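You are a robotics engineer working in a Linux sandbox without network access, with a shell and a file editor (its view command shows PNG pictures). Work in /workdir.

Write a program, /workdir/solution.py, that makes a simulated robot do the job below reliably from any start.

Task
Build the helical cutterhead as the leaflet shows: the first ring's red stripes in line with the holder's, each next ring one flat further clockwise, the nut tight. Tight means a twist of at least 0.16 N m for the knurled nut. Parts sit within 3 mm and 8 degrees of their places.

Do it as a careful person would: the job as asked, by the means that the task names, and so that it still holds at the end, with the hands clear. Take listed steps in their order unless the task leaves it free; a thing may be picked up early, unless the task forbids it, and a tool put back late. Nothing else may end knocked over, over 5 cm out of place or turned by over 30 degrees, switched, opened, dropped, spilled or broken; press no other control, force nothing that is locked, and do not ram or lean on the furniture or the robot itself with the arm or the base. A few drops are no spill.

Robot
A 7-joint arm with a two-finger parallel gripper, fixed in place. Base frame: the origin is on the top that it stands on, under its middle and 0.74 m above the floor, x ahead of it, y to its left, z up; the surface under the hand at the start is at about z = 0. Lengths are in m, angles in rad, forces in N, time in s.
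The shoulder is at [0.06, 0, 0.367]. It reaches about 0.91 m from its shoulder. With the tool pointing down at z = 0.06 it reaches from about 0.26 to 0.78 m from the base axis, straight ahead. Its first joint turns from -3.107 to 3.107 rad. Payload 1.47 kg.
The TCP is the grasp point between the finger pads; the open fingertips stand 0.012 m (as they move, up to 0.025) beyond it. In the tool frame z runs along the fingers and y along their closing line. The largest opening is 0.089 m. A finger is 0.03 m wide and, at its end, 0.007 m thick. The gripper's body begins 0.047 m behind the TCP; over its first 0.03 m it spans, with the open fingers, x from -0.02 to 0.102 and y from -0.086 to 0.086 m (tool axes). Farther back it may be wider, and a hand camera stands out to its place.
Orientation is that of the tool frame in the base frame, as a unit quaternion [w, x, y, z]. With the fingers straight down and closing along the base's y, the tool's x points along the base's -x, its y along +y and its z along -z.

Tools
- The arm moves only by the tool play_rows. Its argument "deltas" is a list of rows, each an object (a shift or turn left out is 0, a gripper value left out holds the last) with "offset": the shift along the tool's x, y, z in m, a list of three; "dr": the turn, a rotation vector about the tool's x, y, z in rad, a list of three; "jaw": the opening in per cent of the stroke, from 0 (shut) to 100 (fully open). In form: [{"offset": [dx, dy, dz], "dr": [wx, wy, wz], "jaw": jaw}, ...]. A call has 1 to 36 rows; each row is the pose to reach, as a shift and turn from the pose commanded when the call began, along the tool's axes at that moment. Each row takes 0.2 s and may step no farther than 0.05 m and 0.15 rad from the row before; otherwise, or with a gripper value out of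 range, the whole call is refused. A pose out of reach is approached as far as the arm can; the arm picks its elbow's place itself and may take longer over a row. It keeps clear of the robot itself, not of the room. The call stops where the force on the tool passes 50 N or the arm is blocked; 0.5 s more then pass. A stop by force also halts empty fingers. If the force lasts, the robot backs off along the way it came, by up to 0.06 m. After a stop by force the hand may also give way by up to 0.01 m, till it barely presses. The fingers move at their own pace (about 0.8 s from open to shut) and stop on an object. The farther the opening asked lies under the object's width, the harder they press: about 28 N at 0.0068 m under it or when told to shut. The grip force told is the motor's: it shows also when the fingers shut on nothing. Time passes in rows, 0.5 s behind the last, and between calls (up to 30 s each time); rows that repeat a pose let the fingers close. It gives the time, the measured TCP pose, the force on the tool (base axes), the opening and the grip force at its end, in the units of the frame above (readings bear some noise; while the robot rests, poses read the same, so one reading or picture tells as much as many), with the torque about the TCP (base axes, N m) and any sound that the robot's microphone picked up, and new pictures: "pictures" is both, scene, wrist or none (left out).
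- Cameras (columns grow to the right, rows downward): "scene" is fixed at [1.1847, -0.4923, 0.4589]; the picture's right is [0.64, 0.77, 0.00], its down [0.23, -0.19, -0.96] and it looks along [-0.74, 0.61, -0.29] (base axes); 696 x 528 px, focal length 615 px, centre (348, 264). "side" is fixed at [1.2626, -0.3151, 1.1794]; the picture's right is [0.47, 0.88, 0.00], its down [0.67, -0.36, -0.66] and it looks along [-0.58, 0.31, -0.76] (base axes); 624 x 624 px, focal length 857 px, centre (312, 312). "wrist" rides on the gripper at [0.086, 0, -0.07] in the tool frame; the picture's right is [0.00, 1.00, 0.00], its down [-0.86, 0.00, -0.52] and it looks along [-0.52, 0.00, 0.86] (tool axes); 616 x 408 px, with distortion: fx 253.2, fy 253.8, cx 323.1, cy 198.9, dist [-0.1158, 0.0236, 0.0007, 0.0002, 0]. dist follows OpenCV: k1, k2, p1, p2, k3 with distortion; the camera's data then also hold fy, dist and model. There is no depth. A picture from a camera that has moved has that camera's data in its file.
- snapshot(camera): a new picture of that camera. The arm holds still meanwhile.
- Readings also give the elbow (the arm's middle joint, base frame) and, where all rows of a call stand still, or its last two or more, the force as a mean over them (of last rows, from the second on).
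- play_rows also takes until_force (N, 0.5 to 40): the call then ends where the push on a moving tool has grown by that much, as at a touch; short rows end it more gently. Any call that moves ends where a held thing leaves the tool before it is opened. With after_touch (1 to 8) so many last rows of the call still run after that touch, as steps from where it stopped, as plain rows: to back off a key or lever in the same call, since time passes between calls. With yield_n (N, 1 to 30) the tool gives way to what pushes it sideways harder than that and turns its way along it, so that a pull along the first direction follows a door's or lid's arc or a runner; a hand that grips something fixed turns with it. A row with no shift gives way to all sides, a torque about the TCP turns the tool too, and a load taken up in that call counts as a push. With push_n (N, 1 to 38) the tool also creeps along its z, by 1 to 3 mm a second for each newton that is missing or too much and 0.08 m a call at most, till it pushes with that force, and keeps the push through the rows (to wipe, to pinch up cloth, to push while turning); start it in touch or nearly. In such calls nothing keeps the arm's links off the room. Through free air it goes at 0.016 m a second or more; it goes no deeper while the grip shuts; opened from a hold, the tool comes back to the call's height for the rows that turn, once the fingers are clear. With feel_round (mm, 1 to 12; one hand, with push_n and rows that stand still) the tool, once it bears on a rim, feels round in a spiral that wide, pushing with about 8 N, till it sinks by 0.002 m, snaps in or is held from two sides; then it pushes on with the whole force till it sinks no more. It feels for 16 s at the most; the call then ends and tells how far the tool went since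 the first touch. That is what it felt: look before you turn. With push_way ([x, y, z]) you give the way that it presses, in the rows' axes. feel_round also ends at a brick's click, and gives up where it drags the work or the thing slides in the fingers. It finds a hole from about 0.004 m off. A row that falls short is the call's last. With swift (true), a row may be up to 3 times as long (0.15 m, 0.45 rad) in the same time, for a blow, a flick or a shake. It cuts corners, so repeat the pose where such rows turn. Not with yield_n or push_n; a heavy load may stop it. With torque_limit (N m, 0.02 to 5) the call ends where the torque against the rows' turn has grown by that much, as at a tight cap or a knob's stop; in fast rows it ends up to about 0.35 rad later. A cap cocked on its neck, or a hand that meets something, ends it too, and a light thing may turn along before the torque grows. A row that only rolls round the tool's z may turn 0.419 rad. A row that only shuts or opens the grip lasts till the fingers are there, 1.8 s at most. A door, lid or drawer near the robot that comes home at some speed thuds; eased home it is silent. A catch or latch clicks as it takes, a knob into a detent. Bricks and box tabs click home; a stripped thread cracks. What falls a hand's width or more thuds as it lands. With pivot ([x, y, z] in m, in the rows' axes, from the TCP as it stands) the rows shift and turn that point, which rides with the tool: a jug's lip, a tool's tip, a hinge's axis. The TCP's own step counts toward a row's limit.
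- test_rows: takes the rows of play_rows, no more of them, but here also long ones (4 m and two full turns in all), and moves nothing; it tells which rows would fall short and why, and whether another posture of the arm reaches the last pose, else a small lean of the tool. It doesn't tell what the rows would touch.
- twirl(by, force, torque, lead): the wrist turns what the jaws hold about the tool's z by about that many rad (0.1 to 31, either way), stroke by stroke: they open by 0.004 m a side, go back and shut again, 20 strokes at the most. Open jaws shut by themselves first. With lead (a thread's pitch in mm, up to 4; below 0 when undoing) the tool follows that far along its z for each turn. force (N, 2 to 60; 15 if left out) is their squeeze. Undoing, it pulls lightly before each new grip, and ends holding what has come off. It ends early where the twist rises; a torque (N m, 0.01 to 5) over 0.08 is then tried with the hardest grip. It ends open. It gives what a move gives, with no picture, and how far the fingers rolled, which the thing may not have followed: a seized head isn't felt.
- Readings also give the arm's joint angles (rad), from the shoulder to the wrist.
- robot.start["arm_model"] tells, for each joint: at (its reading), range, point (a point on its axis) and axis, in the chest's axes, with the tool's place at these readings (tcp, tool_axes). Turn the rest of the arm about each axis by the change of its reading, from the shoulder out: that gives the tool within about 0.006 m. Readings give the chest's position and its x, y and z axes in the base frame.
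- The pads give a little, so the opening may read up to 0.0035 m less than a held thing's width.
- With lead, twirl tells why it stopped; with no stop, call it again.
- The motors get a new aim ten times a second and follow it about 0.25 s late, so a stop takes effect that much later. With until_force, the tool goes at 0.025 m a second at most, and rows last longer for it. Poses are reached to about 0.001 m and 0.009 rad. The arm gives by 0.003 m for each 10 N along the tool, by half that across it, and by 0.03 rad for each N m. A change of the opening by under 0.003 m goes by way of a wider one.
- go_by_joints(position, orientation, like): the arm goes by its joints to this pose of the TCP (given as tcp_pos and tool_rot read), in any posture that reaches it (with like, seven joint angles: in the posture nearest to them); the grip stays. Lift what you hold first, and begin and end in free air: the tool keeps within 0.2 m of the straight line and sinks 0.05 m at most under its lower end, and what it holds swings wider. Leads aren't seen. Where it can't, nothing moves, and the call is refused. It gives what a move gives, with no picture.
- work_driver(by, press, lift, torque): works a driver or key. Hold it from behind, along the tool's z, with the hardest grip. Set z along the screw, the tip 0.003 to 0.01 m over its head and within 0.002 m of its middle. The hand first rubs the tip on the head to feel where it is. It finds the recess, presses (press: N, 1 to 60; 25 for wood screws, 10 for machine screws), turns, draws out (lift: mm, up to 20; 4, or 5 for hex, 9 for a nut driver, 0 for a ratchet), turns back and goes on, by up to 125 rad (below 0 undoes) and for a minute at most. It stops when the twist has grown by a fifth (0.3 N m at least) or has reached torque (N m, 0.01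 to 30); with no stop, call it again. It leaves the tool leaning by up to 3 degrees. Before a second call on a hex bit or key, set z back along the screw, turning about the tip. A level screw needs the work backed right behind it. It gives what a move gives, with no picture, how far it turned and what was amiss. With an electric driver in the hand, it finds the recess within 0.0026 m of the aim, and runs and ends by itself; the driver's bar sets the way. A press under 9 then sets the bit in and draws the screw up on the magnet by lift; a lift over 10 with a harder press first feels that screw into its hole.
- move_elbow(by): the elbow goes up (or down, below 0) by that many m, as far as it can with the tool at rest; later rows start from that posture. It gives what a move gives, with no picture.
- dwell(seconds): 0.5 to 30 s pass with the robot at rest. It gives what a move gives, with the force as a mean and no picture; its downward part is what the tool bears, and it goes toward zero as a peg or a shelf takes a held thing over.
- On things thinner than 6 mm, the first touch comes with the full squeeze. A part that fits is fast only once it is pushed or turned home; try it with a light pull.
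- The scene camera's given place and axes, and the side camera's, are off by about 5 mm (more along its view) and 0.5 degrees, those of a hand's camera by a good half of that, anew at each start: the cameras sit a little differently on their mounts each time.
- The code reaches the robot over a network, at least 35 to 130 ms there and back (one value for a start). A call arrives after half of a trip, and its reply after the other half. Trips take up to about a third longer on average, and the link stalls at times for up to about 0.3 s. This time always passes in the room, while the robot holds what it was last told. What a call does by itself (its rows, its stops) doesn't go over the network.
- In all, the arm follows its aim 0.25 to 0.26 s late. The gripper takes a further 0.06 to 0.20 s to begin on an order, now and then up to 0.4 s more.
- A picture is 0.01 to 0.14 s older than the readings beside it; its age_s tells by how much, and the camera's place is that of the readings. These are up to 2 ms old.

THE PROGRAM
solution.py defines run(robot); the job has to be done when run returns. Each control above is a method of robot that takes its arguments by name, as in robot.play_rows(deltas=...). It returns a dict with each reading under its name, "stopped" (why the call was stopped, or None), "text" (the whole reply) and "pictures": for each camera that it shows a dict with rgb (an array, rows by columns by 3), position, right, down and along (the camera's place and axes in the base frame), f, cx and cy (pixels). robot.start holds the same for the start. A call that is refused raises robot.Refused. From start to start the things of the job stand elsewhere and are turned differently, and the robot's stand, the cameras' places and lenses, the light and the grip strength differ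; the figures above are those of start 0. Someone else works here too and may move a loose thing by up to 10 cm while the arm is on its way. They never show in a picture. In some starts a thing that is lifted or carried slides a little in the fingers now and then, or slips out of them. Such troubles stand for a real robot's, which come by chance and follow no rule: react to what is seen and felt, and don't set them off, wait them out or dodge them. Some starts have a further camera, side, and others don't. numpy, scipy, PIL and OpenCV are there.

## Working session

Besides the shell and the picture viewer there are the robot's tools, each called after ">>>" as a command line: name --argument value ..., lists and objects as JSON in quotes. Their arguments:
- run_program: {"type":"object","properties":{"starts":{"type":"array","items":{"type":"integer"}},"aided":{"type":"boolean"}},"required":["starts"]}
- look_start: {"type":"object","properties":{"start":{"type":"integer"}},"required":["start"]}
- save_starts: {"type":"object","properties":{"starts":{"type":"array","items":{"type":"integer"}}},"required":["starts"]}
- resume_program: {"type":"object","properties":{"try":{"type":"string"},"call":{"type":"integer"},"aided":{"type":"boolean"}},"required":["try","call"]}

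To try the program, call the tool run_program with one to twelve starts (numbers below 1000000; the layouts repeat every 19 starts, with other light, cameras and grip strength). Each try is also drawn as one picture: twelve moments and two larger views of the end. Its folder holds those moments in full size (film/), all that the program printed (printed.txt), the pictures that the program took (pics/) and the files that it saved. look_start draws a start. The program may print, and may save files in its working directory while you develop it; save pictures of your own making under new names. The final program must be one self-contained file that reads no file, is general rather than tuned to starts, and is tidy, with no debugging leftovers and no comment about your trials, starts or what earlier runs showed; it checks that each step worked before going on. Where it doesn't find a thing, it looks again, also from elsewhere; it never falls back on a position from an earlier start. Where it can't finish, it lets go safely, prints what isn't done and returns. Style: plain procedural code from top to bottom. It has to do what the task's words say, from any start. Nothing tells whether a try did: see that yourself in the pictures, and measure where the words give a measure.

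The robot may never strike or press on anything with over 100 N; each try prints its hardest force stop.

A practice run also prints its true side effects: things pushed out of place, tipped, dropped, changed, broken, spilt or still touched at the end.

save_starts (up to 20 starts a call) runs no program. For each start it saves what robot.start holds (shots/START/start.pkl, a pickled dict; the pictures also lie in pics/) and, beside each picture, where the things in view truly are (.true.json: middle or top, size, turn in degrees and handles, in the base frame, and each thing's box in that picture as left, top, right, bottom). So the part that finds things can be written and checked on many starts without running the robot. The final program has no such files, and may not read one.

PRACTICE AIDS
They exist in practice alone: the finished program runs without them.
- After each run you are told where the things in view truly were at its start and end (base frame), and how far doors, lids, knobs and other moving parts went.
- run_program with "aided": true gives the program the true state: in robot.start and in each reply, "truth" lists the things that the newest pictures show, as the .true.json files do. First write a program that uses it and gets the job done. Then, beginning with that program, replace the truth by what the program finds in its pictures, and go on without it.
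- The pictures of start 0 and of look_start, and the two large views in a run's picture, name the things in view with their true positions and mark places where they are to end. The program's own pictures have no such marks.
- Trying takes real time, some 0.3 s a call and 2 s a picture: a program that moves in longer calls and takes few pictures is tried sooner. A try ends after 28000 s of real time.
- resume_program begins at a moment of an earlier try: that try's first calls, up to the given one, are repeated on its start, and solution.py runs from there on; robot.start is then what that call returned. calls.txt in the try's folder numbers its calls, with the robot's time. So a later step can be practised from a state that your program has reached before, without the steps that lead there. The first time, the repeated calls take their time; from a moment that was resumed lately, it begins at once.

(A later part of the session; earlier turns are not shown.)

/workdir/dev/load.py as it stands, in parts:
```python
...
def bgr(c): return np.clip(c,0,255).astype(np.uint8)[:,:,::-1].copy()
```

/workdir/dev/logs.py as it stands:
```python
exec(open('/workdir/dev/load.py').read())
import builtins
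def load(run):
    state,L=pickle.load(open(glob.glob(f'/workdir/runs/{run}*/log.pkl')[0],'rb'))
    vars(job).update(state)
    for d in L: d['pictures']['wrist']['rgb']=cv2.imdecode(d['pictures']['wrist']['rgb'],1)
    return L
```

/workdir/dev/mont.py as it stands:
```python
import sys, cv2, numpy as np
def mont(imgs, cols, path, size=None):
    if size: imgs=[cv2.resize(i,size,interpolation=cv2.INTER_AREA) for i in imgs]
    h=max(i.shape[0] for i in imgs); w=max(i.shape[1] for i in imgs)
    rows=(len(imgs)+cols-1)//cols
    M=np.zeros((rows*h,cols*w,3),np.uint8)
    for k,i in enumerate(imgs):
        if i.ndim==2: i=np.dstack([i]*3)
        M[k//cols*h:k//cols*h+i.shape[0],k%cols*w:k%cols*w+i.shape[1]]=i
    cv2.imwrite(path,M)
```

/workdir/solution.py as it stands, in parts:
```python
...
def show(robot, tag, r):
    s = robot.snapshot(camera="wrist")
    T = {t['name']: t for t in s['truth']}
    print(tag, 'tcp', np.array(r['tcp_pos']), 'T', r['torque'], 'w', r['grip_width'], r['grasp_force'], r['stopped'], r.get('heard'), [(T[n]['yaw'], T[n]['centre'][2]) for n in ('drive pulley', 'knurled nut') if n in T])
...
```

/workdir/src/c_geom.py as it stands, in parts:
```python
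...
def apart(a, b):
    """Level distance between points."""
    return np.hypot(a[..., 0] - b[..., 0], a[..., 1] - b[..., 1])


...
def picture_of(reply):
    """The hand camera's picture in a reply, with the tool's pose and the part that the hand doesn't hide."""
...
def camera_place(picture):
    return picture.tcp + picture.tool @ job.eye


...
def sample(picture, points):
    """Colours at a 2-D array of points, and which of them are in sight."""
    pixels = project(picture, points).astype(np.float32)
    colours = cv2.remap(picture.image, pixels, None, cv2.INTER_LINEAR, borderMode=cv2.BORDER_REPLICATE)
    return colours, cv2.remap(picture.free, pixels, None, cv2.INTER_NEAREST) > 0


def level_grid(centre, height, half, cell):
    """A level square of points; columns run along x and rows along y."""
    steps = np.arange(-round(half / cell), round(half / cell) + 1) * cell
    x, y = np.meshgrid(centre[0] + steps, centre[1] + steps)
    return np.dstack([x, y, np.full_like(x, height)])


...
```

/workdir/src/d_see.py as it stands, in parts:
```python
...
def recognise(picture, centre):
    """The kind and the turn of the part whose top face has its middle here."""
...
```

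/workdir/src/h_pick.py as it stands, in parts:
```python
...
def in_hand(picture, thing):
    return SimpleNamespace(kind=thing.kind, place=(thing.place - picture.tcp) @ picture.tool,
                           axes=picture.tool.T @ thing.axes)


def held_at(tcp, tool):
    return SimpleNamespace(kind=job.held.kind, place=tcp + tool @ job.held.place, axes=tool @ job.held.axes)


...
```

>>> resume_program --try "010_start8" --call 314 --aided true

```text
start 8: the program ran to its end; ended at 679 s after 37 calls; force stops 0; side effects: ch nut is still touched; picture: runs/012_start8/film.png
truly, at the start (base frame, m): cutter ring middle [0.261, 0.352, 0.008], turned -77.0 degrees; cutter ring middle [0.163, 0.421, 0.008], turned 72.0 degrees; cutter ring middle [0.252, 0.484, 0.008], turned 38.0 degrees; cutter ring middle [0.361, 0.265, 0.008], turned 67.0 degrees; cutter ring middle [0.37, 0.432, 0.008], turned -72.0 degrees; cutter ring middle [0.479, 0.541, 0.008], turned -13.0 degrees; cutter ring middle [0.45, 0.36, 0.008], turned 83.0 degrees; end collar middle [0.19, 0.184, 0.005], turned -155.0 degrees; ball bearing middle [0.459, 0.282, 0.005], turned 167.0 degrees; bearing housing middle [0.447, 0.027, 0.007], turned 47.0 degrees; drive pulley middle [0.42, -0.149, 0.012], turned -129.0 degrees; knurled nut middle [0.275, 0.035, 0.007], turned -91.0 degrees; leaflet middle [0.607, 0.255, 0.133], turned -90.0 degrees
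truly, at the end (base frame, m): cutter ring middle [0.34, 0.17, 0.053], turned -150.0 degrees; cutter ring middle [0.34, 0.17, 0.098], turned 30.0 degrees; cutter ring middle [0.34, 0.17, 0.113], turned -30.0 degrees; cutter ring middle [0.34, 0.17, 0.038], turned 90.0 degrees; cutter ring middle [0.34, 0.17, 0.083], turned -90.0 degrees; cutter ring middle [0.34, 0.17, 0.128], turned -90.0 degrees; cutter ring middle [0.34, 0.17, 0.068], turned -30.0 degrees; end collar middle [0.34, 0.17, 0.14], turned -163.0 degrees; bearing housing middle [0.34, 0.17, 0.152], turned 108.0 degrees; drive pulley middle [0.34, 0.17, 0.167], turned -90.0 degrees; knurled nut middle [0.34, 0.17, 0.186], turned -70.0 degrees; leaflet middle [0.607, 0.255, 0.133], turned -90.0 degrees
] w 0.0453 0.1 the twist at the wrist rose to the torque asked for None [(-90.0, 0.167), (-62.0, 0.186)]
['fingers rolled: 2.339', 'strokes: 3', 'stopped: the twist at the wrist rose to the torque asked for']
shut tcp [0.3403 0.1705 0.2079] T [0.0, 0.01, 0.0] w 0.03 27.7 None None [(-90.0, 0.167), (-62.0, 0.186)]
0 tcp [0.3403 0.1705 0.2079] T [0.02, 0.0, 0.28] w 0.03 27.6 None None [(-90.0, 0.167), (-62.0, 0.186)]
1 tcp [0.3403 0.1706 0.2079] T [-0.01, 0.02, 0.18] w 0.03 27.3 None None [(-90.0, 0.167), (-62.0, 0.186)]
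2 tcp [0.3403 0.1706 0.2079] T [0.05, 0.03, 0.2] w 0.03 27.7 None None [(-90.0, 0.167), (-62.0, 0.186)]
3 tcp [0.3404 0.1707 0.2079] T [0.04, 0.03, 0.19] w 0.03 27.7 None None [(-90.0, 0.167), (-62.0, 0.186)]
4 tcp [0.3404 0.1708 0.2079] T [0.01, -0.01, 0.2] w 0.0295 28.0 None None [(-90.0, 0.167), (-62.0, 0.186)]
5 tcp [0.3404 0.1708 0.2079] T [-0.02, -0.02, 0.21] w 0.0295 28.0 None None [(-90.0, 0.167), (-62.0, 0.186)]
6 tcp [0.3404 0.1708 0.2079] T [0.03, 0.0, 0.12] w 0.0295 27.8 None None [(-90.0, 0.167), (-62.0, 0.186)]
7 tcp [0.3404 0.1709 0.2079] T [0.02, -0.03, 0.09] w 0.0295 28.1 None None [(-90.0, 0.167), (-62.0, 0.186)]
8 tcp [0.3403 0.171  0.2079] T [0.0, -0.02, 0.12] w 0.0295 27.5 None None [(-90.0, 0.167), (-62.0, 0.186)]
9 tcp [0.3404 0.1712 0.2078] T [-0.02, 0.02, 0.26] w 0.0291 27.8 None None [(-90.0, 0.167), (-62.0, 0.186)]
10 tcp [0.3403 0.171  0.2079] T [-0.01, -0.04, 0.25] w 0.0295 28.3 None None [(-90.0, 0.167), (-63.0, 0.186)]
11 tcp [0.3404 0.1709 0.2079] T [0.04, -0.02, 0.3] w 0.0295 28.1 None None [(-90.0, 0.167), (-64.0, 0.186)]
12 tcp [0.3404 0.1709 0.2078] T [0.0, 0.03, 0.3] w 0.0295 27.9 None None [(-90.0, 0.167), (-66.0, 0.186)]
13 tcp [0.3405 0.1709 0.2078] T [-0.01, 0.0, 0.27] w 0.0295 27.8 None None [(-90.0, 0.167), (-69.0, 0.186)]
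14 tcp [0.3406 0.1711 0.2078] T [-0.04, -0.04, 0.36] w 0.0295 28.0 None None [(-90.0, 0.167), (-70.0, 0.186)]
15 tcp [0.3403 0.1706 0.2078] T [0.04, -0.06, 0.39] w 0.0303 27.7 None None [(-90.0, 0.167), (-70.0, 0.186)]
time_s: 679.0
tcp_pos: [0.3403, 0.1706, 0.2078]
tool_rot: [0.001, -0.492, 0.871, 0.002]
force: [2.4, 0.1, 0.3]
mean force: [2.69, -0.14, -0.22]
torque: [0.04, -0.06, 0.39]
grip_width: 0.0303
grasp_force: 27.7
joint angles: [-0.063, -0.34, 0.632, 2.702, 0.304, 0.738, 2.428]
elbow: [0.0024, 0.036, 0.6579]
joints allow a turn about the tool's z of: [1.047, -6.283]
chest position: [-0.0001, -0.0001, 0.367]
chest axes: [[1.0, 0.0, 0.0], [0.0, 1.0, 0.0], [0.0, 0.0, 1.0]]
```

```bash
cd /workdir; cat dev/load.py dev/logs.py; sed -n '/\[11[0-9] /,/\[146/p' runs/010_start1/printed.txt | cut -c1-170; cat > dev/show.py <<'E'
import sys; sys.path.insert(0,'dev')
exec(open('dev/load.py').read())
import pickle
run=sys.argv[1]; ns=[int(a) for a in sys.argv[2:]]
state,log=pickle.load(open(f'runs/{run}/log.pkl','rb'))
ims=[]
for d in log:
    if d['n'] in ns:
        im=cv2.imdecode(d['pictures']['wrist']['rgb'],1)[...,::-1].copy()
        cv2.putText(im,str(d['n']),(5,25),0,0.8,(0,255,255),2); ims.append(im)
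        print(d['n'], d['tcp_pos'], d['grip_width'], [(t['name'],t['centre'],t['yaw'],t['tilt']) for t in d.get('truth',[]) if np.linalg.norm(np.array(t['centre'][:2])-d['tcp_pos'][:2])<0.1])
while len(ims)%2: ims.append(ims[0]*0)
cv2.imwrite('view/show.png',np.vstack([np.hstack(ims[i:i+2]) for i in range(0,len(ims),2)]))
E
python3 dev/show.py 010_start2 81 85 59 64; cp view/show.png view/show_a.png;  python3 dev/show.py 010_start1 119 123 127 133 134 135
```

```text
import sys,glob,pickle,time; sys.path.insert(0,'/workdir/dev')
for _f in sorted(glob.glob('/workdir/src/*.py')): exec(compile(open(_f).read(),_f,'exec'))
from mont import mont; from truth import things
np.set_printoptions(precision=4,suppress=True,linewidth=200)
def setup(start):
    q=start['tool_rot']; R=Rotation.from_quat([*q[1:],q[0]]).as_matrix()
    job.drawn_eye_axes=R.T@camera_axes(start['pictures']['wrist']); job.eye=EYE; job.eye_axes=job.drawn_eye_axes
def start_of(s):
    d=pickle.load(open(f'/workdir/shots/{s}/start.pkl','rb')); setup(d); return d
def bgr(c): return np.clip(c,0,255).astype(np.uint8)[:,:,::-1].copy()
exec(open('/workdir/dev/load.py').read())
import builtins
def load(run):
    state,L=pickle.load(open(glob.glob(f'/workdir/runs/{run}*/log.pkl')[0],'rb'))
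    vars(job).update(state)
    for d in L: d['pictures']['wrist']['rgb']=cv2.imdecode(d['pictures']['wrist']['rgb'],1)
    return L
[113 189s] press 0.0001 push [-2.1  1.4  0.8] F [-2.2  1.3 -0.3] w 0.0519
[113 189s] down 0.0512 F [-2.2  1.3 -0.3] w 0.0519
[117 193s] seat cutter ring [480.3 339.7  76.2] yaw 180 score 0.81 rel -0.68 lean 0.00 err [ 0.3 -0.3  0.7] tilt 0 yaw -0.2
[119 197s] hover cutter ring [239.7 340.7   0.7] yaw -170 score 1.00 rel 0.00 lean 0.26 err [-0.3 -0.3  0.2] tilt 0 yaw -0.8
[123 202s] pre cutter ring [240.  341.7   0.7] yaw -170 score 1.00 rel 0.66 lean 0.00 err [-0.   0.7  0.2] tilt 0 yaw -0.6
[127 207s] grip cutter ring [244.  341.2   0.7] yaw 179 score 0.43 rel 0.67 lean 0.00 err [-37.   66.2   0.2] tilt 0 yaw -12.9
Trying again: the fingers didn't close on the cutter ring.
[127 207s] setback F [ 0.9 -0.1 -0.1] w 0.0000
[133 216s] hover cutter ring [281.1 274.1   0.7] yaw -168 score 1.00 rel 0.00 lean 0.26 err [ 0.1 -0.9  0.2] tilt 0 yaw -0.2
[137 222s] pre cutter ring [281.2 274.2   0.7] yaw -169 score 0.98 rel -0.69 lean 0.00 err [ 0.2 -0.8  0.2] tilt 0 yaw -0.7
[141 227s] grip cutter ring [280.9 273.4   0.7] yaw -169 score 0.88 rel -0.69 lean 0.00 err [-0.1 -0.6  0.2] tilt 0 yaw 0.1
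[146 236s] held cutter ring [479.3 340.3 208.5] yaw -60 score 0.93 rel 1.41 lean 0.00 err [0.3 0.4 1. ] tilt 0 yaw 0.2
59 [0.5849, -0.3218, 0.0243] 0.052 [('cutter ring', [0.677, -0.289, 0.008], -99.0, 0), ('cutter ring', [0.585, -0.322, 0.008], -173.0, 0)]
64 [0.4449, -0.2908, 0.2308] 0.052 [('cutter ring', [0.445, -0.291, 0.214], 75.0, 0), ('cutter ring', [0.445, -0.29, 0.038], 135.0, 0)]
81 [0.4689, -0.4803, 0.0251] 0.0518 [('cutter ring', [0.468, -0.48, 0.008], -42.0, 0)]
85 [0.448, -0.2896, 0.2328] 0.0518 [('cutter ring', [0.446, -0.29, 0.053], 75.0, 0), ('cutter ring', [0.445, -0.29, 0.038], 135.0, 0), ('cutter ring', [0.447, -0.29, 0.209], 15.0, 0)]
119 [0.2145, 0.2876, 0.3202] 0.0888 [('cutter ring', [0.172, 0.235, 0.008], 165.0, 0), ('cutter ring', [0.24, 0.341, 0.008], 11.0, 0)]
123 [0.239, 0.3393, 0.0709] 0.0628 [('cutter ring', [0.24, 0.341, 0.008], 11.0, 0)]
127 [0.2408, 0.3417, 0.0245] 0.0 [('cutter ring', [0.281, 0.275, 0.008], 12.0, 0)]
133 [0.2445, 0.2254, 0.3225] 0.0884 [('cutter ring', [0.172, 0.235, 0.008], 165.0, 0), ('cutter ring', [0.281, 0.275, 0.008], 12.0, 0)]
```

View /workdir/view/show_a.png

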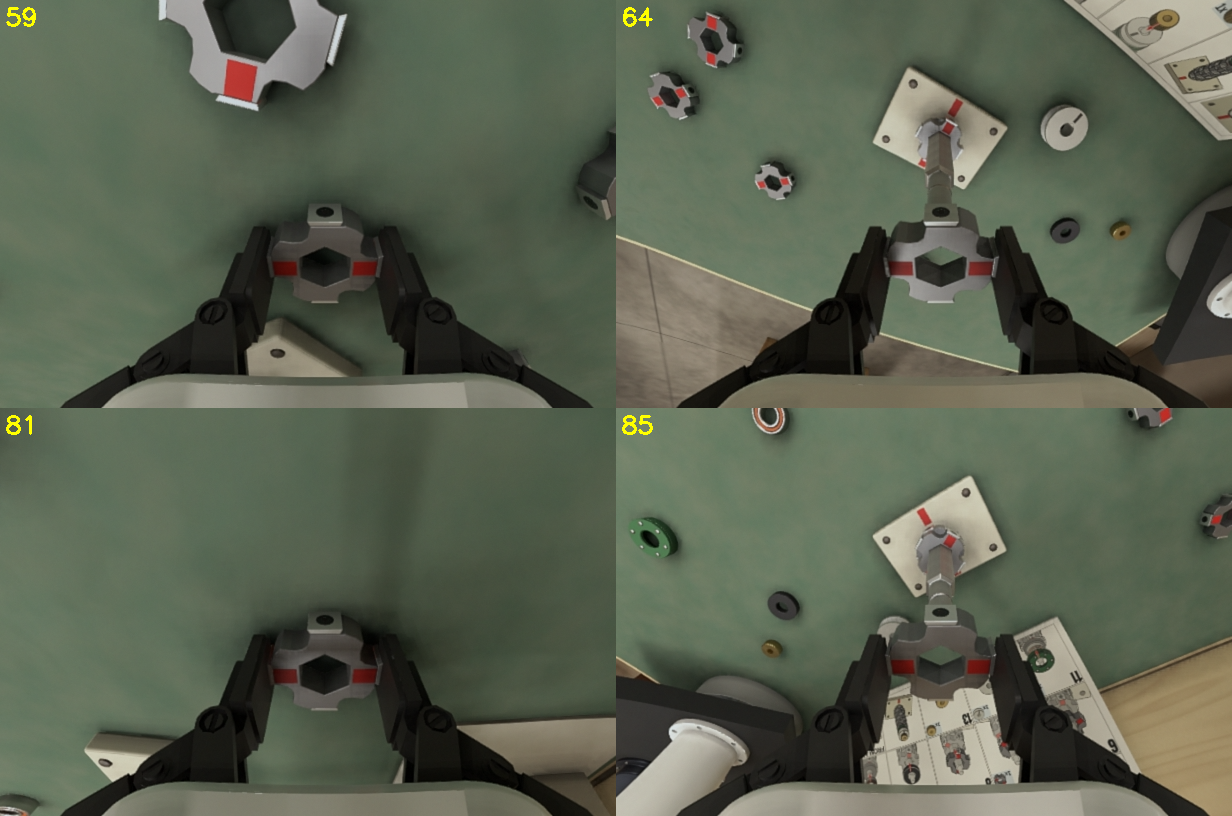

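View /workdir/view/show.png

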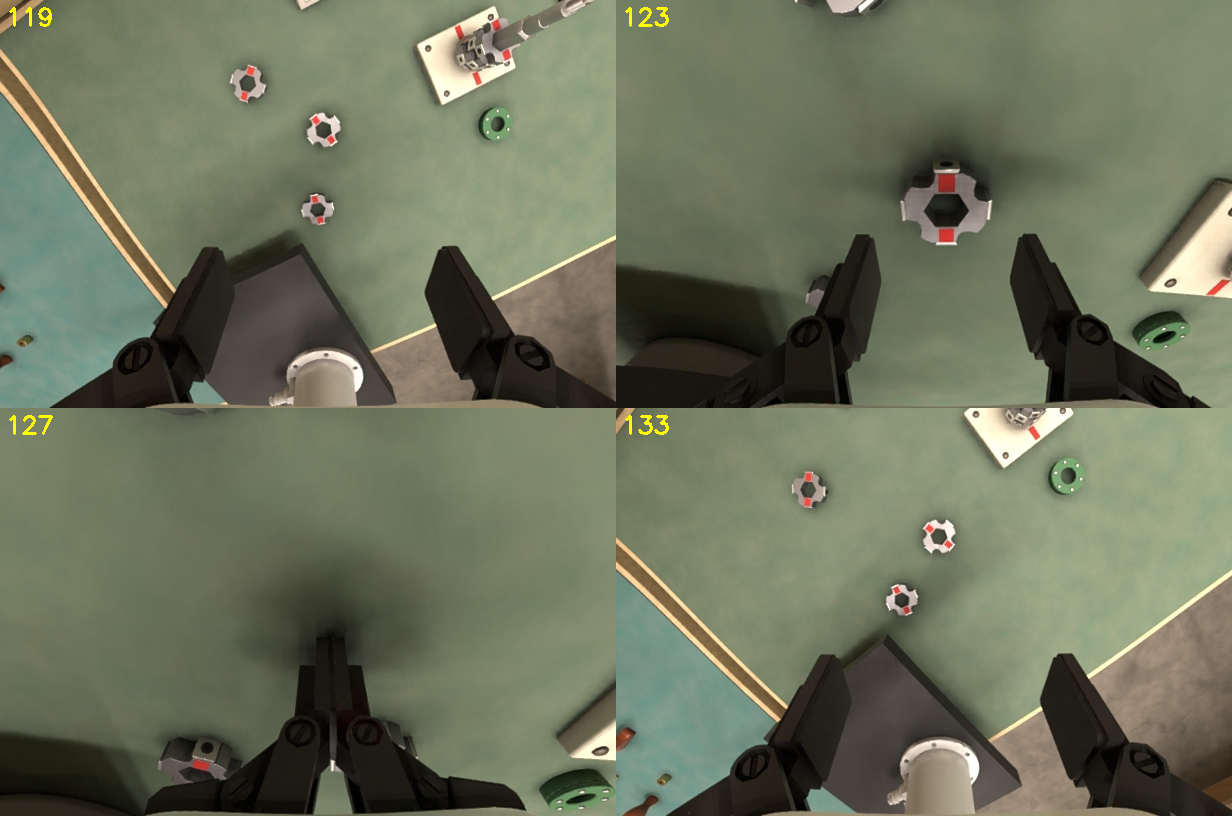

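```bash
cd /workdir; cat > dev/t6.py <<'E'
exec(open('/workdir/dev/logs.py').read())
np.set_printoptions(precision=1)
def rel(p,t): 
    h=in_hand(p,t); return h.place*1000, h.axes
for run in sys.argv[1:]:
    L=load(run); g=None
    for d in L:
        for tag,th in d['tags']:
            if tag=='grip': g=(d,th)
            if tag=='held':
                pg,ph=picture_of(g[0]),picture_of(d)
                job.held=in_hand(pg,g[1]); turn=0.1 if th.kind in (RING,PULLEY) else 0
                out=[]
                for spans in ([.004,.004,0,0,0,turn],[0,.002,.012,0,0,turn],[.006,.002,.012,0,0,0],[.006,0,.012,0,.2,0]):
                    a=fit(pg,held_at(pg.tcp,pg.tool),spans,pg.tool); b=fit(ph,held_at(ph.tcp,ph.tool),spans,ph.tool)
                    da=(rel(pg,a)[0]-job.held.place*1000); db=(rel(ph,b)[0]-job.held.place*1000)
                    pitch=np.degrees(Rotation.from_matrix(rel(ph,b)[1]@job.held.axes.T).as_rotvec()[1])
                    out.append('%s%s %.2f'%(('%4.1f %4.1f>'%(da[0],da[2]) if spans[0]==.006 else ''),'%4.1f %4.1f %4.1f p%2.0f'%(*db,pitch),b.score))
                print(run[-6:],d['n'],th.kind[-6:],' | '.join(out))
E
python3 dev/t6.py 007 010_start1 010_start2 010_start3 010_start8
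```

```text
007 43 r ring  0.3 -0.0  0.0 p-0 0.98 |  0.0 -0.0  0.3 p-0 0.98 | -1.6  1.8> 0.3 -0.0 -0.1 p 0 0.98 | -1.7  1.8>-1.5 -0.0  1.4 p-1 0.98
007 100 r ring  0.3  0.0  0.0 p-0 0.96 |  0.0  0.1  0.3 p-0 0.95 | -0.6  0.8> 0.4  0.1 -0.1 p-0 0.96 | -1.9  1.6>-1.5 -0.0  1.4 p-1 0.96
007 123 r ring -0.0  0.1 -0.0 p 0 0.84 | -0.0  0.1 -0.0 p 0 0.85 | -1.1  1.1>-0.6  0.1  0.6 p 0 0.86 | -4.5  3.9>-1.5 -0.0  1.3 p-1 0.85
007 144 r ring  0.2  0.2 -0.0 p-0 0.89 |  0.0  0.2  0.1 p 0 0.88 | -0.1  0.1> 0.3  0.1  0.0 p-0 0.90 |  0.4 -0.1> 0.6  0.0 -0.2 p 1 0.87
007 201 r ring  0.1  0.1  0.0 p 0 0.96 |  0.0  0.1  0.1 p-0 0.96 | -0.4  0.4>-0.1  0.1  0.2 p-0 0.95 | -1.8  1.6>-1.8 -0.0  1.6 p-1 0.94
007 221 r ring  0.0 -0.0  0.0 p 0 0.86 |  0.0 -0.0  0.0 p 0 0.87 | -0.2  0.2>-1.0  0.0  0.8 p 0 0.88 | -2.7  2.4>-1.1 -0.0  0.9 p-0 0.87
007 242 r ring  0.0 -0.0  0.0 p 0 0.99 |  0.0  0.0  0.1 p 0 0.99 | -0.2  0.2> 0.0  0.0  0.0 p 0 0.99 | -0.2  0.2>-1.7  0.0  1.4 p-1 0.98
007 265 collar -0.3 -0.0  0.0 p-0 0.84 |  0.0 -0.0 -0.3 p-0 0.84 |  1.1 -0.9> 1.1 -0.1 -1.3 p-0 0.82 | -4.9  4.7>-5.0 -0.0  4.4 p-4 0.76
007 285 earing -0.1 -0.0  0.0 p 0 0.93 | -0.0 -0.0  0.1 p 0 0.93 | -1.3  1.4>-5.1 -0.0  4.9 p 0 0.88 |  1.5  0.2>-2.1  0.0  2.1 p 0 0.94
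007 305 ousing  0.1 -0.3 -0.0 p-0 0.83 |  0.0 -0.3  0.1 p-0 0.83 |  0.1 -0.2> 0.3  0.0 -0.5 p-0 0.84 |  0.1 -0.3>-0.0  0.0  2.1 p-14 0.69
007 358 pulley  0.0 -0.1 -0.0 p-0 0.95 | -0.0 -0.1 -0.1 p-0 0.95 |  0.9 -0.9> 0.8 -0.2 -0.8 p 0 0.93 |  1.1 -1.0>-1.2 -0.0  0.5 p-1 0.94
007 379 ed nut -0.0  0.2  0.0 p 0 0.92 |  0.0 -0.4  0.2 p 0 0.91 |  0.1  0.0>-2.0 -0.0  2.2 p 0 0.94 |  1.8 -1.0> 0.1 -0.0 -0.0 p-0 0.91
start1 42 r ring  0.1  0.1  0.0 p 0 0.85 | -0.0  0.1  0.2 p-0 0.86 | -0.6  0.6>-0.4  0.1  0.5 p 0 0.87 |  0.1  0.3> 0.0  0.0  0.3 p 1 0.87
start1 65 r ring -0.0 -0.0  0.0 p 0 0.93 | -0.0 -0.0  0.1 p 0 0.93 | -0.6  0.6>-0.7  0.0  0.6 p 0 0.94 |  0.0  0.3>-0.2 -0.0  0.4 p 1 0.94
start1 86 r ring  0.1  0.0  0.0 p-0 0.95 |  0.0  0.0  0.2 p-0 0.95 | -0.8  0.8>-0.8  0.1  0.7 p-0 0.95 | -0.0  0.4> 0.1  0.0  0.3 p 1 0.96
start1 108 r ring  0.0  0.1 -0.0 p 0 0.87 | -0.0  0.1  0.0 p-0 0.87 | -0.7  0.6>-0.4  0.1  0.4 p 0 0.88 | -0.1  0.3> 0.1 -0.0  0.1 p 1 0.88
start1 146 r ring  0.2 -0.1  0.0 p-0 0.93 | -0.0 -0.1  0.1 p-0 0.93 | -0.7  0.5>-0.7 -0.1  0.6 p-0 0.93 | -0.3  0.4>-0.0  0.0  0.3 p 1 0.95
start1 167 r ring -0.4  0.0  0.0 p 0 0.85 |  0.0  0.0 -0.0 p 0 0.86 | -1.4  1.2>-2.0  0.0  1.8 p 0 0.87 | -2.2  1.8>-2.2  0.0  1.8 p-1 0.87
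start1 206 r ring  0.2 -0.0 -0.0 p-0 0.96 | -0.0 -0.1  0.2 p-0 0.96 | -1.0  1.0>-0.6 -0.0  0.6 p-0 0.94 | -2.2  1.9>-0.8 -0.0  0.8 p-0 0.96
start1 231 collar  0.0 -0.0  0.0 p 0 0.86 | -0.0 -0.0  0.1 p 0 0.87 | -1.4  1.3>-1.1 -0.1  1.0 p 0 0.89 | -5.9  5.1>-3.4  0.0  2.9 p-2 0.87
start1 271 earing -0.2  0.0  0.0 p-0 0.93 | -0.0 -0.0 -0.2 p-0 0.93 | -8.3  9.9>-0.4  0.0  0.3 p-0 0.94 | -7.0  6.0>-5.5  0.0  4.6 p-4 0.93
start1 292 ousing -0.0 -0.4  0.0 p-0 0.81 |  0.0 -0.4 -0.0 p-0 0.81 |  0.5 -0.6>-0.1 -0.3  0.1 p-0 0.81 |  3.1 -2.5>-0.8 -0.0  3.2 p-15 0.68
start1 337 pulley  0.0 -0.1  0.0 p 0 0.91 |  0.0 -0.1  0.1 p-0 0.90 | -0.0  0.0>-0.1 -0.0  0.1 p-0 0.90 | -0.9  0.5>-0.1 -0.0  0.1 p-0 0.90
start2 42 r ring -0.5  0.0  0.0 p 0 0.89 | -0.0  0.0  0.2 p-0 0.90 | -1.9  1.8>-1.7  0.0  1.5 p 0 0.91 | -3.2  2.8>-3.4 -0.0  2.7 p-1 0.89
start2 64 r ring  0.0 -0.0  0.0 p 0 0.97 |  0.0 -0.0  0.1 p-0 0.97 | -1.4  1.2>-0.7 -0.0  0.7 p 0 0.96 | -0.5  0.7>-0.5 -0.0  0.7 p 2 0.95
start2 85 r ring  5.5  0.0  0.0 p 0 0.72 |  0.0  0.0  6.3 p-0 0.88 | -0.7  0.7>-1.6  0.0  7.6 p-0 0.89 | -0.1  0.6>-1.4 -0.0  7.6 p 1 0.89
start3 41 r ring  0.0 -0.0 -0.0 p 0 0.98 |  0.0 -0.0  0.1 p 0 0.98 | -0.8  0.7>-0.1 -0.0  0.2 p 0 0.98 | -2.3  1.8>-1.9  0.0  1.5 p-1 0.97
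start3 67 r ring  0.2 -0.0  0.0 p 0 0.88 |  0.0  0.0  0.2 p 0 0.89 | -0.4  0.4>-0.5  0.0  0.6 p 0 0.90 | -0.2  0.4>-0.0 -0.0  0.3 p 1 0.91
start3 88 r ring  0.1  0.0 -0.0 p 0 0.88 |  0.0 -0.0  0.2 p 0 0.88 | -2.0  1.8>-0.8 -0.0  0.7 p 0 0.88 | -1.1  1.0>-1.2  0.0  1.0 p-0 0.88
start3 114 r ring  0.2 -0.0 -0.0 p-0 0.97 |  0.0 -0.0  0.2 p-0 0.97 | -0.4  0.4>-0.0 -0.0  0.2 p-0 0.97 | -2.4  1.9>-1.6 -0.0  1.3 p-1 0.96
start3 152 r ring  0.2  0.0 -0.0 p 0 0.98 |  0.0 -0.0  0.1 p-0 0.97 | -2.0  1.9>-0.3 -0.0  0.4 p 0 0.96 | -5.7  4.6>-4.6  0.0  3.8 p-2 0.92
start3 191 r ring  0.0  0.0 -0.0 p-0 0.88 | -0.0  0.1  0.1 p 0 0.88 | -0.7  0.6>-0.9  0.1  1.0 p-0 0.90 | -0.9  0.8>-2.0 -0.0  1.8 p-1 0.90
start3 230 r ring -0.0  0.1  0.0 p-0 0.89 | -0.0  0.1  0.1 p 0 0.90 | -0.5  0.5>-0.6  0.1  0.6 p-0 0.91 |  0.0  0.3>-0.3 -0.0  0.4 p 0 0.90
start3 251 collar  0.0 -0.1  0.0 p-0 0.85 | -0.0 -0.1  0.0 p-0 0.85 | -0.7  0.7> 1.1  0.0 -0.9 p-0 0.82 | -3.7  3.3>-5.3 -0.0  4.0 p-8 0.73
start3 274 earing -0.5  0.3  0.0 p 0 0.95 | -0.0 -1.0 -0.6 p 0 0.82 | -4.0  3.9>-1.2 -0.0  0.8 p 0 0.96 | -4.4  3.8>-5.1 -0.0  3.9 p-3 0.95
start3 301 ousing -0.4  0.1 -0.0 p-0 0.82 | -0.0  0.1 -0.5 p-0 0.83 |  0.2 -0.3> 1.2  0.0 -1.5 p-0 0.83 | -0.2 -0.1> 3.7 -0.0 -0.8 p-10 0.72
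start8 42 r ring  0.2 -0.0 -0.0 p 0 0.94 |  0.0 -0.0  0.1 p 0 0.94 | -0.3  0.3>-0.1 -0.0  0.3 p-0 0.94 |  0.2  0.1> 1.0  0.0 -0.1 p 4 0.91
start8 63 r ring -0.0 -0.0  0.0 p-0 0.97 | -0.0 -0.0  0.0 p-0 0.97 | -0.4  0.4>-0.2 -0.0  0.2 p-0 0.97 |  0.5  0.0>-0.3  0.0  0.2 p-0 0.98
start8 85 r ring  0.4 -0.0 -0.0 p 0 0.96 |  0.0 -0.0  0.4 p 0 0.96 | -1.3  1.4> 0.0 -0.0  0.4 p 0 0.96 | -1.8  1.8>-1.2  0.0  1.3 p-1 0.95
start8 106 r ring -0.0 -0.0  0.0 p 0 0.98 |  0.0  0.0 -0.0 p 0 0.98 | -0.8  0.6> 0.1  0.0 -0.1 p 0 0.98 | -2.3  1.8>-1.4  0.0  1.2 p-1 0.99
start8 127 r ring  0.0 -0.0 -0.0 p-0 0.98 | -0.0 -0.0 -0.0 p-0 0.98 | -0.2  0.2>-0.1 -0.0  0.1 p-0 0.98 |  0.2  0.1>-0.1  0.0  0.1 p 0 0.97
start8 148 r ring  0.2  0.1 -0.0 p-0 0.93 | -0.0  0.1  0.2 p-0 0.93 | -0.4  0.4>-0.3  0.2  0.3 p-0 0.92 |  0.8  0.2> 0.4  0.0  0.1 p 2 0.93
start8 169 r ring  0.1  0.0 -0.0 p 0 0.97 |  0.0  0.0  0.1 p 0 0.97 | -1.4  1.3>-0.4  0.0  0.4 p 0 0.96 | -5.2  4.4>-1.2  0.0  0.9 p-0 0.96
start8 208 collar -0.8  0.2 -0.0 p 0 0.87 | -0.0  0.1 -0.7 p 0 0.85 | -0.5  0.7>-2.5  0.2  1.7 p 0 0.84 |  1.2 -1.2>-0.3 -0.0 -0.4 p-2 0.78
start8 230 earing -0.4 -0.2  0.0 p-0 0.97 | -0.0 -0.3 -0.3 p-0 0.97 | -7.8  9.4>-1.0 -0.2  0.7 p-0 0.98 | -3.5  3.1>-2.9  0.0  2.2 p-2 0.98
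start8 253 ousing -0.6 -0.4  0.0 p-0 0.80 |  0.0  0.0 -0.7 p-0 0.80 |  1.5 -1.6>-0.0 -0.4 -0.7 p-0 0.82 |  2.9 -2.9> 1.9 -0.0  0.1 p-12 0.73
start8 280 pulley -0.1  0.0 -0.0 p-0 0.90 | -0.0  0.1 -0.1 p-0 0.90 |  0.4 -0.3> 0.5  0.1 -0.5 p-0 0.90 |  0.6 -0.5>-0.9 -0.0  0.4 p-1 0.90
start8 305 ed nut -0.2  0.2  0.0 p 0 0.99 | -0.0  0.2 -0.1 p 0 0.99 |  0.0  0.1>-2.1 -0.0  1.9 p 0 1.00 |  0.0  0.2>-5.1  0.0  4.4 p-2 1.00
```

```bash
cd /workdir; tail -12 runs/010_start3/calls.txt; ls runs/010_start3/film | head -30; sed -n 8,26p runs/010_start3/calls.txt; python3 - <<'E'
exec(open('/workdir/dev/logs.py').read())
L=load('010_start3')
for d in L[:10]+L[-4:]: print(d['n'], d['tcp_pos'], d['joint angles'], d['elbow'], [k for k in d if 'allow' in k], d.get("joints allow a turn about the tool's z of"))
print(job.pose, job.tcp, job.aim)
E
```

```text
311 488.7 s play_rows
312 489.5 s play_rows
313 491.3 s play_rows
314 492.3 s play_rows
315 493.1 s play_rows
316 497.7 s play_rows
317 497.8 s test_rows
318 499.8 s play_rows
319 501.1 s play_rows
320 502.1 s play_rows
321 507.1 s play_rows
322 507.9 s play_rows
00_0s.png
01_26s.png
02_54s.png
03_81s.png
04_106s.png
05_138s.png
06_176s.png
07_220s.png
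08_273s.png
09_342s.png
10_421s.png
11_508s.png
8 16.4 s play_rows
9 20.0 s play_rows
10 20.8 s play_rows
11 25.8 s play_rows
12 27.6 s play_rows
13 28.4 s play_rows
14 31.5 s play_rows
15 32.9 s play_rows
16 35.7 s play_rows
17 39.9 s play_rows
18 40.9 s go_by_joints
19 42.3 s play_rows
20 43.1 s play_rows
21 48.0 s play_rows
22 49.1 s play_rows
23 49.9 s play_rows
24 52.4 s play_rows
25 53.7 s play_rows
26 54.5 s play_rows
2 [0.2241, -0.3094, 0.3994] [-1.056, -0.689, -0.023, 2.52, -0.017, 1.014, 0.01] [-0.014, 0.1267, 0.626] ["joints allow a turn about the tool's z of"] [0.349, -4.014]
4 [0.384, -0.2173, 0.3223] [-0.922, -0.48, 0.379, 2.571, 0.04, 0.757, 0.48] [0.0197, 0.0852, 0.6477] ["joints allow a turn about the tool's z of"] [3.316, -4.363]
6 [0.0697, -0.3904, 0.3198] [-1.176, -0.482, -0.417, 2.574, -0.066, 0.75, -0.468] [0.0051, 0.081, 0.6502] ["joints allow a turn about the tool's z of"] [4.363, -3.316]
8 [0.2439, -0.3303, 0.4039] [-0.976, -0.733, -0.077, 2.627, -0.086, 0.747, 0.072] [-0.0292, 0.1276, 0.6184] ["joints allow a turn about the tool's z of"] [0.175, -3.84]
10 [0.2432, -0.3298, 0.3186] [-0.387, -0.38, -0.719, 2.363, -0.052, 1.08, -1.574] [-0.0229, -0.0057, 0.6548] ["joints allow a turn about the tool's z of"] [4.887, -2.269]
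13 [0.2412, -0.3305, 0.3199] [-1.101, -0.286, 0.133, 2.361, -0.185, 1.094, 1.778] [0.05, 0.0318, 0.6637] ["joints allow a turn about the tool's z of"] [1.396, -5.061]
20 [0.2386, -0.3292, 0.1804] [-1.066, -0.051, -0.005, 2.576, -0.005, 0.616, 0.007] [0.0821, -0.0346, 0.6609] ["joints allow a turn about the tool's z of"] [2.967, -2.967]
23 [0.2797, -0.2849, 0.203] [-0.822, -0.07, 0.201, 2.571, -0.78, 0.892, -0.867] [0.0891, -0.0141, 0.6632] ["joints allow a turn about the tool's z of"] [3.84, -2.094]
26 [0.2392, -0.332, 0.1825] [-0.791, -0.051, -0.288, 2.566, -0.023, 0.623, -1.887] [0.0735, -0.0345, 0.6614] ["joints allow a turn about the tool's z of"] [4.887, -1.047]
29 [0.2696, -0.1713, 0.3185] [-0.833, -0.997, 0.136, 2.88, 0.152, 0.997, -0.12] [-0.081, 0.1631, 0.5726] ["joints allow a turn about the tool's z of"] [0.0, -4.189]
297 [0.319, -0.4739, 0.0239] [-0.337, 1.023, -0.791, 1.829, 1.042, 0.775, -0.658] [0.3032, -0.1235, 0.4893] ["joints allow a turn about the tool's z of"] [3.84, -3.665]
301 [0.2396, -0.33, 0.2315] [0.775, 0.553, -1.883, 2.484, 0.653, 0.956, -0.504] [0.1946, 0.0605, 0.6244] ["joints allow a turn about the tool's z of"] [4.014, -2.967]
312 [0.2416, -0.3286, 0.2361] [0.798, 0.545, -1.909, 2.478, 0.639, 0.967, -0.494] [0.1889, 0.0624, 0.6255] ["joints allow a turn about the tool's z of"] [4.014, -2.967]
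315 [0.1454, -0.2577, 0.3226] [1.138, 1.187, -2.541, 2.812, 0.695, 1.25, -0.597] [0.1955, 0.2198, 0.5163] ["joints allow a turn about the tool's z of"] [4.189, -2.094]
[ 0.1515 -0.2761  0.32   -1.3757  0.25  ] [ 0.1517 -0.2758  0.3212] [ 0.1515 -0.2761  0.32  ]
```

View /workdir/runs/010_start3/film.png

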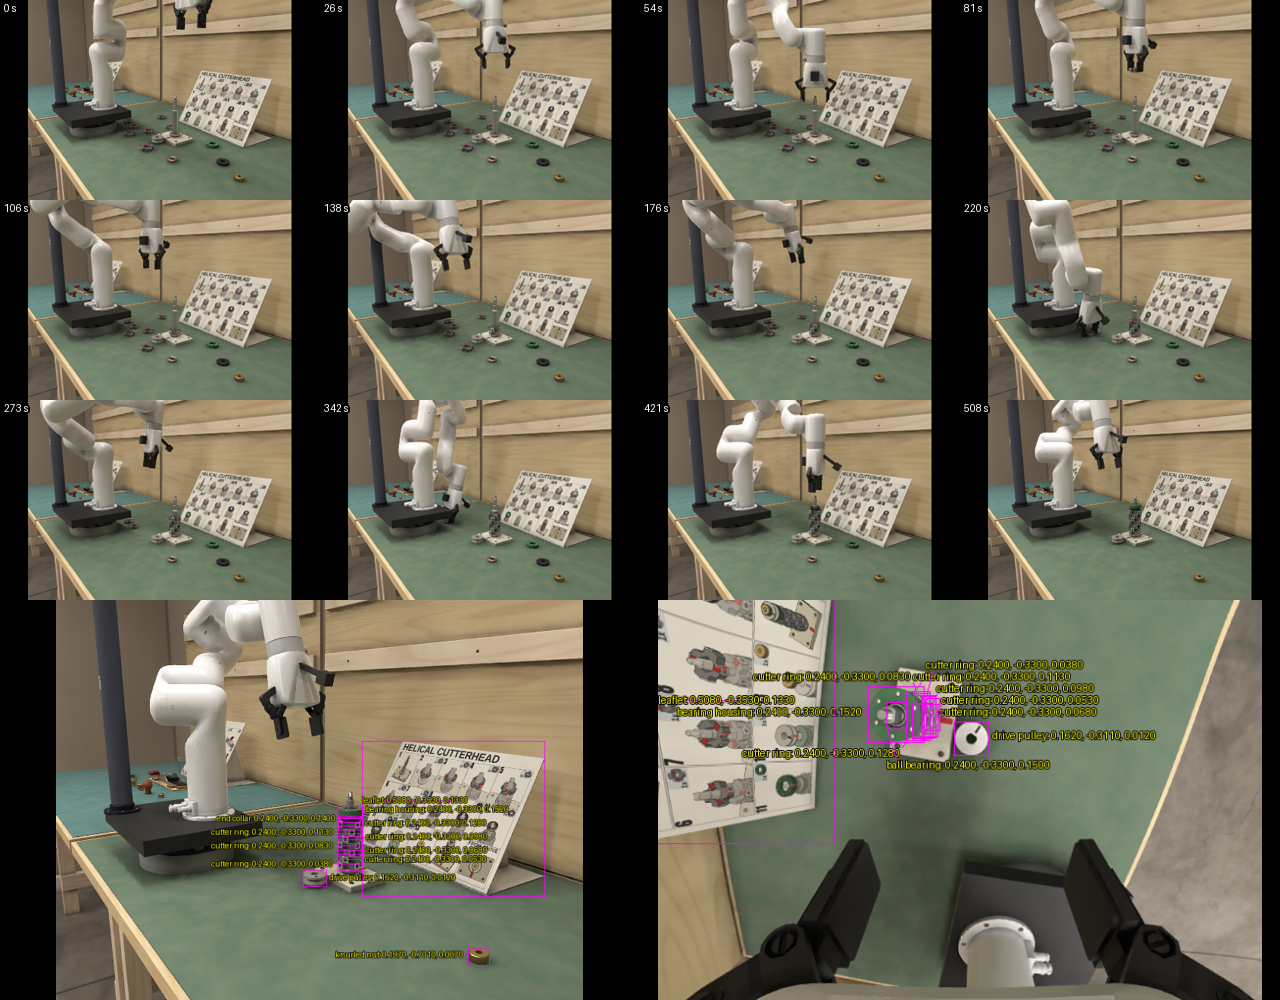

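```bash
cd /workdir; cat > dev/t7.py <<'E'
exec(open('/workdir/dev/logs.py').read())
# crops + features of every true loose part of given kinds
np.set_printoptions(precision=2)
kinds=sys.argv[1].split(','); ims=[]; import random; random.seed(1)
for run in sys.argv[2:]:
    L=load(run); rows=[]
    for d in L:
        p=None
        for t in d.get('truth',[]):
            if any(k in t['name'] for k in kinds) and t['centre'][2]<0.02:
                p=p or picture_of(d); c=np.array([*t['centre'][:2],SIZES[t['name']].height]); eye=camera_place(p)
                g=level_grid(c,c[2],0.032,0.0006); col,seen=sample(p,g)
                if apart(c,eye)<0.85*eye[2] and seen[20:-20,20:-20].all():
                    k,_=recognise(p,c); im=bgr(col); cv2.putText(im,'%s %d'%(run[-2:],d['n']),(1,10),0,0.35,(255,255,255),1)
                    if k!=t['name']: cv2.rectangle(im,(0,0),(106,106),(0,0,255),2); print(run,d['n'],t['name'],'->',k,np.array(job.features)); rows.append((1,im))
                    else: rows.append((0,im))
    random.shuffle(rows); rows.sort(key=lambda r:-r[0]); ims+=[r[1] for r in rows[:24]]
while len(ims)%12: ims.append(ims[0]*0)
cv2.imwrite('view/show.png',np.vstack([np.hstack(ims[i:i+12]) for i in range(0,len(ims),12)]))
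E
python3 dev/t7.py nut,ball 007 010_start1 010_start2 010_start3 010_start8
```

```text
007 8 knurled nut -> ball bearing [ 0.   -0.02 -0.01 -0.13  0.    0.04]
010_start1 307 knurled nut -> ball bearing [ 0.   -0.    0.03 -0.13  0.   -0.04]
010_start1 377 knurled nut -> ball bearing [ 0.01 -0.02 -0.02 -0.14  0.    0.04]
010_start1 381 knurled nut -> ball bearing [ 0.   -0.02 -0.02 -0.14  0.   -0.07]
010_start1 383 knurled nut -> ball bearing [ 0.   -0.02 -0.01 -0.14  0.   -0.02]
010_start1 387 knurled nut -> ball bearing [ 0.01 -0.02 -0.03 -0.14  0.   -0.02]
010_start1 391 knurled nut -> ball bearing [ 0.01 -0.02 -0.02 -0.14  0.   -0.09]
010_start1 393 knurled nut -> ball bearing [ 0.01 -0.02 -0.01 -0.14  0.   -0.02]
010_start1 397 knurled nut -> ball bearing [ 0.01 -0.02 -0.02 -0.14  0.   -0.03]
010_start1 401 knurled nut -> ball bearing [ 0.01 -0.02 -0.01 -0.14  0.   -0.09]
010_start1 403 knurled nut -> ball bearing [ 0.   -0.02 -0.02 -0.14  0.   -0.01]
010_start1 409 knurled nut -> ball bearing [ 0.01 -0.03 -0.03 -0.14  0.   -0.02]
010_start1 419 knurled nut -> ball bearing [ 0.01 -0.02 -0.02 -0.14  0.    0.01]
010_start1 423 knurled nut -> ball bearing [ 0.   -0.02 -0.01 -0.14  0.   -0.07]
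010_start1 425 knurled nut -> ball bearing [ 0.   -0.02 -0.03 -0.14  0.   -0.02]
010_start1 429 knurled nut -> ball bearing [ 0.01 -0.02 -0.01 -0.14  0.   -0.02]
010_start1 433 knurled nut -> ball bearing [ 0.   -0.02 -0.01 -0.14  0.   -0.08]
010_start3 239 knurled nut -> ball bearing [ 0.   -0.02  0.04 -0.12  0.   -0.06]
010_start8 2 knurled nut -> ball bearing [ 0.01 -0.02  0.05 -0.11  0.    0.15]
010_start8 8 knurled nut -> ball bearing [ 0.   -0.03  0.04 -0.12  0.    0.17]
010_start8 10 knurled nut -> ball bearing [ 0.01 -0.02  0.04 -0.12  0.    0.16]
010_start8 13 knurled nut -> ball bearing [ 0.   -0.02  0.05 -0.12  0.   -0.  ]
010_start8 30 knurled nut -> ball bearing [ 0.01 -0.01  0.06 -0.11  0.    0.18]
010_start8 85 knurled nut -> ball bearing [-0.02 -0.19  0.13 -0.27  1.   -0.21]
```

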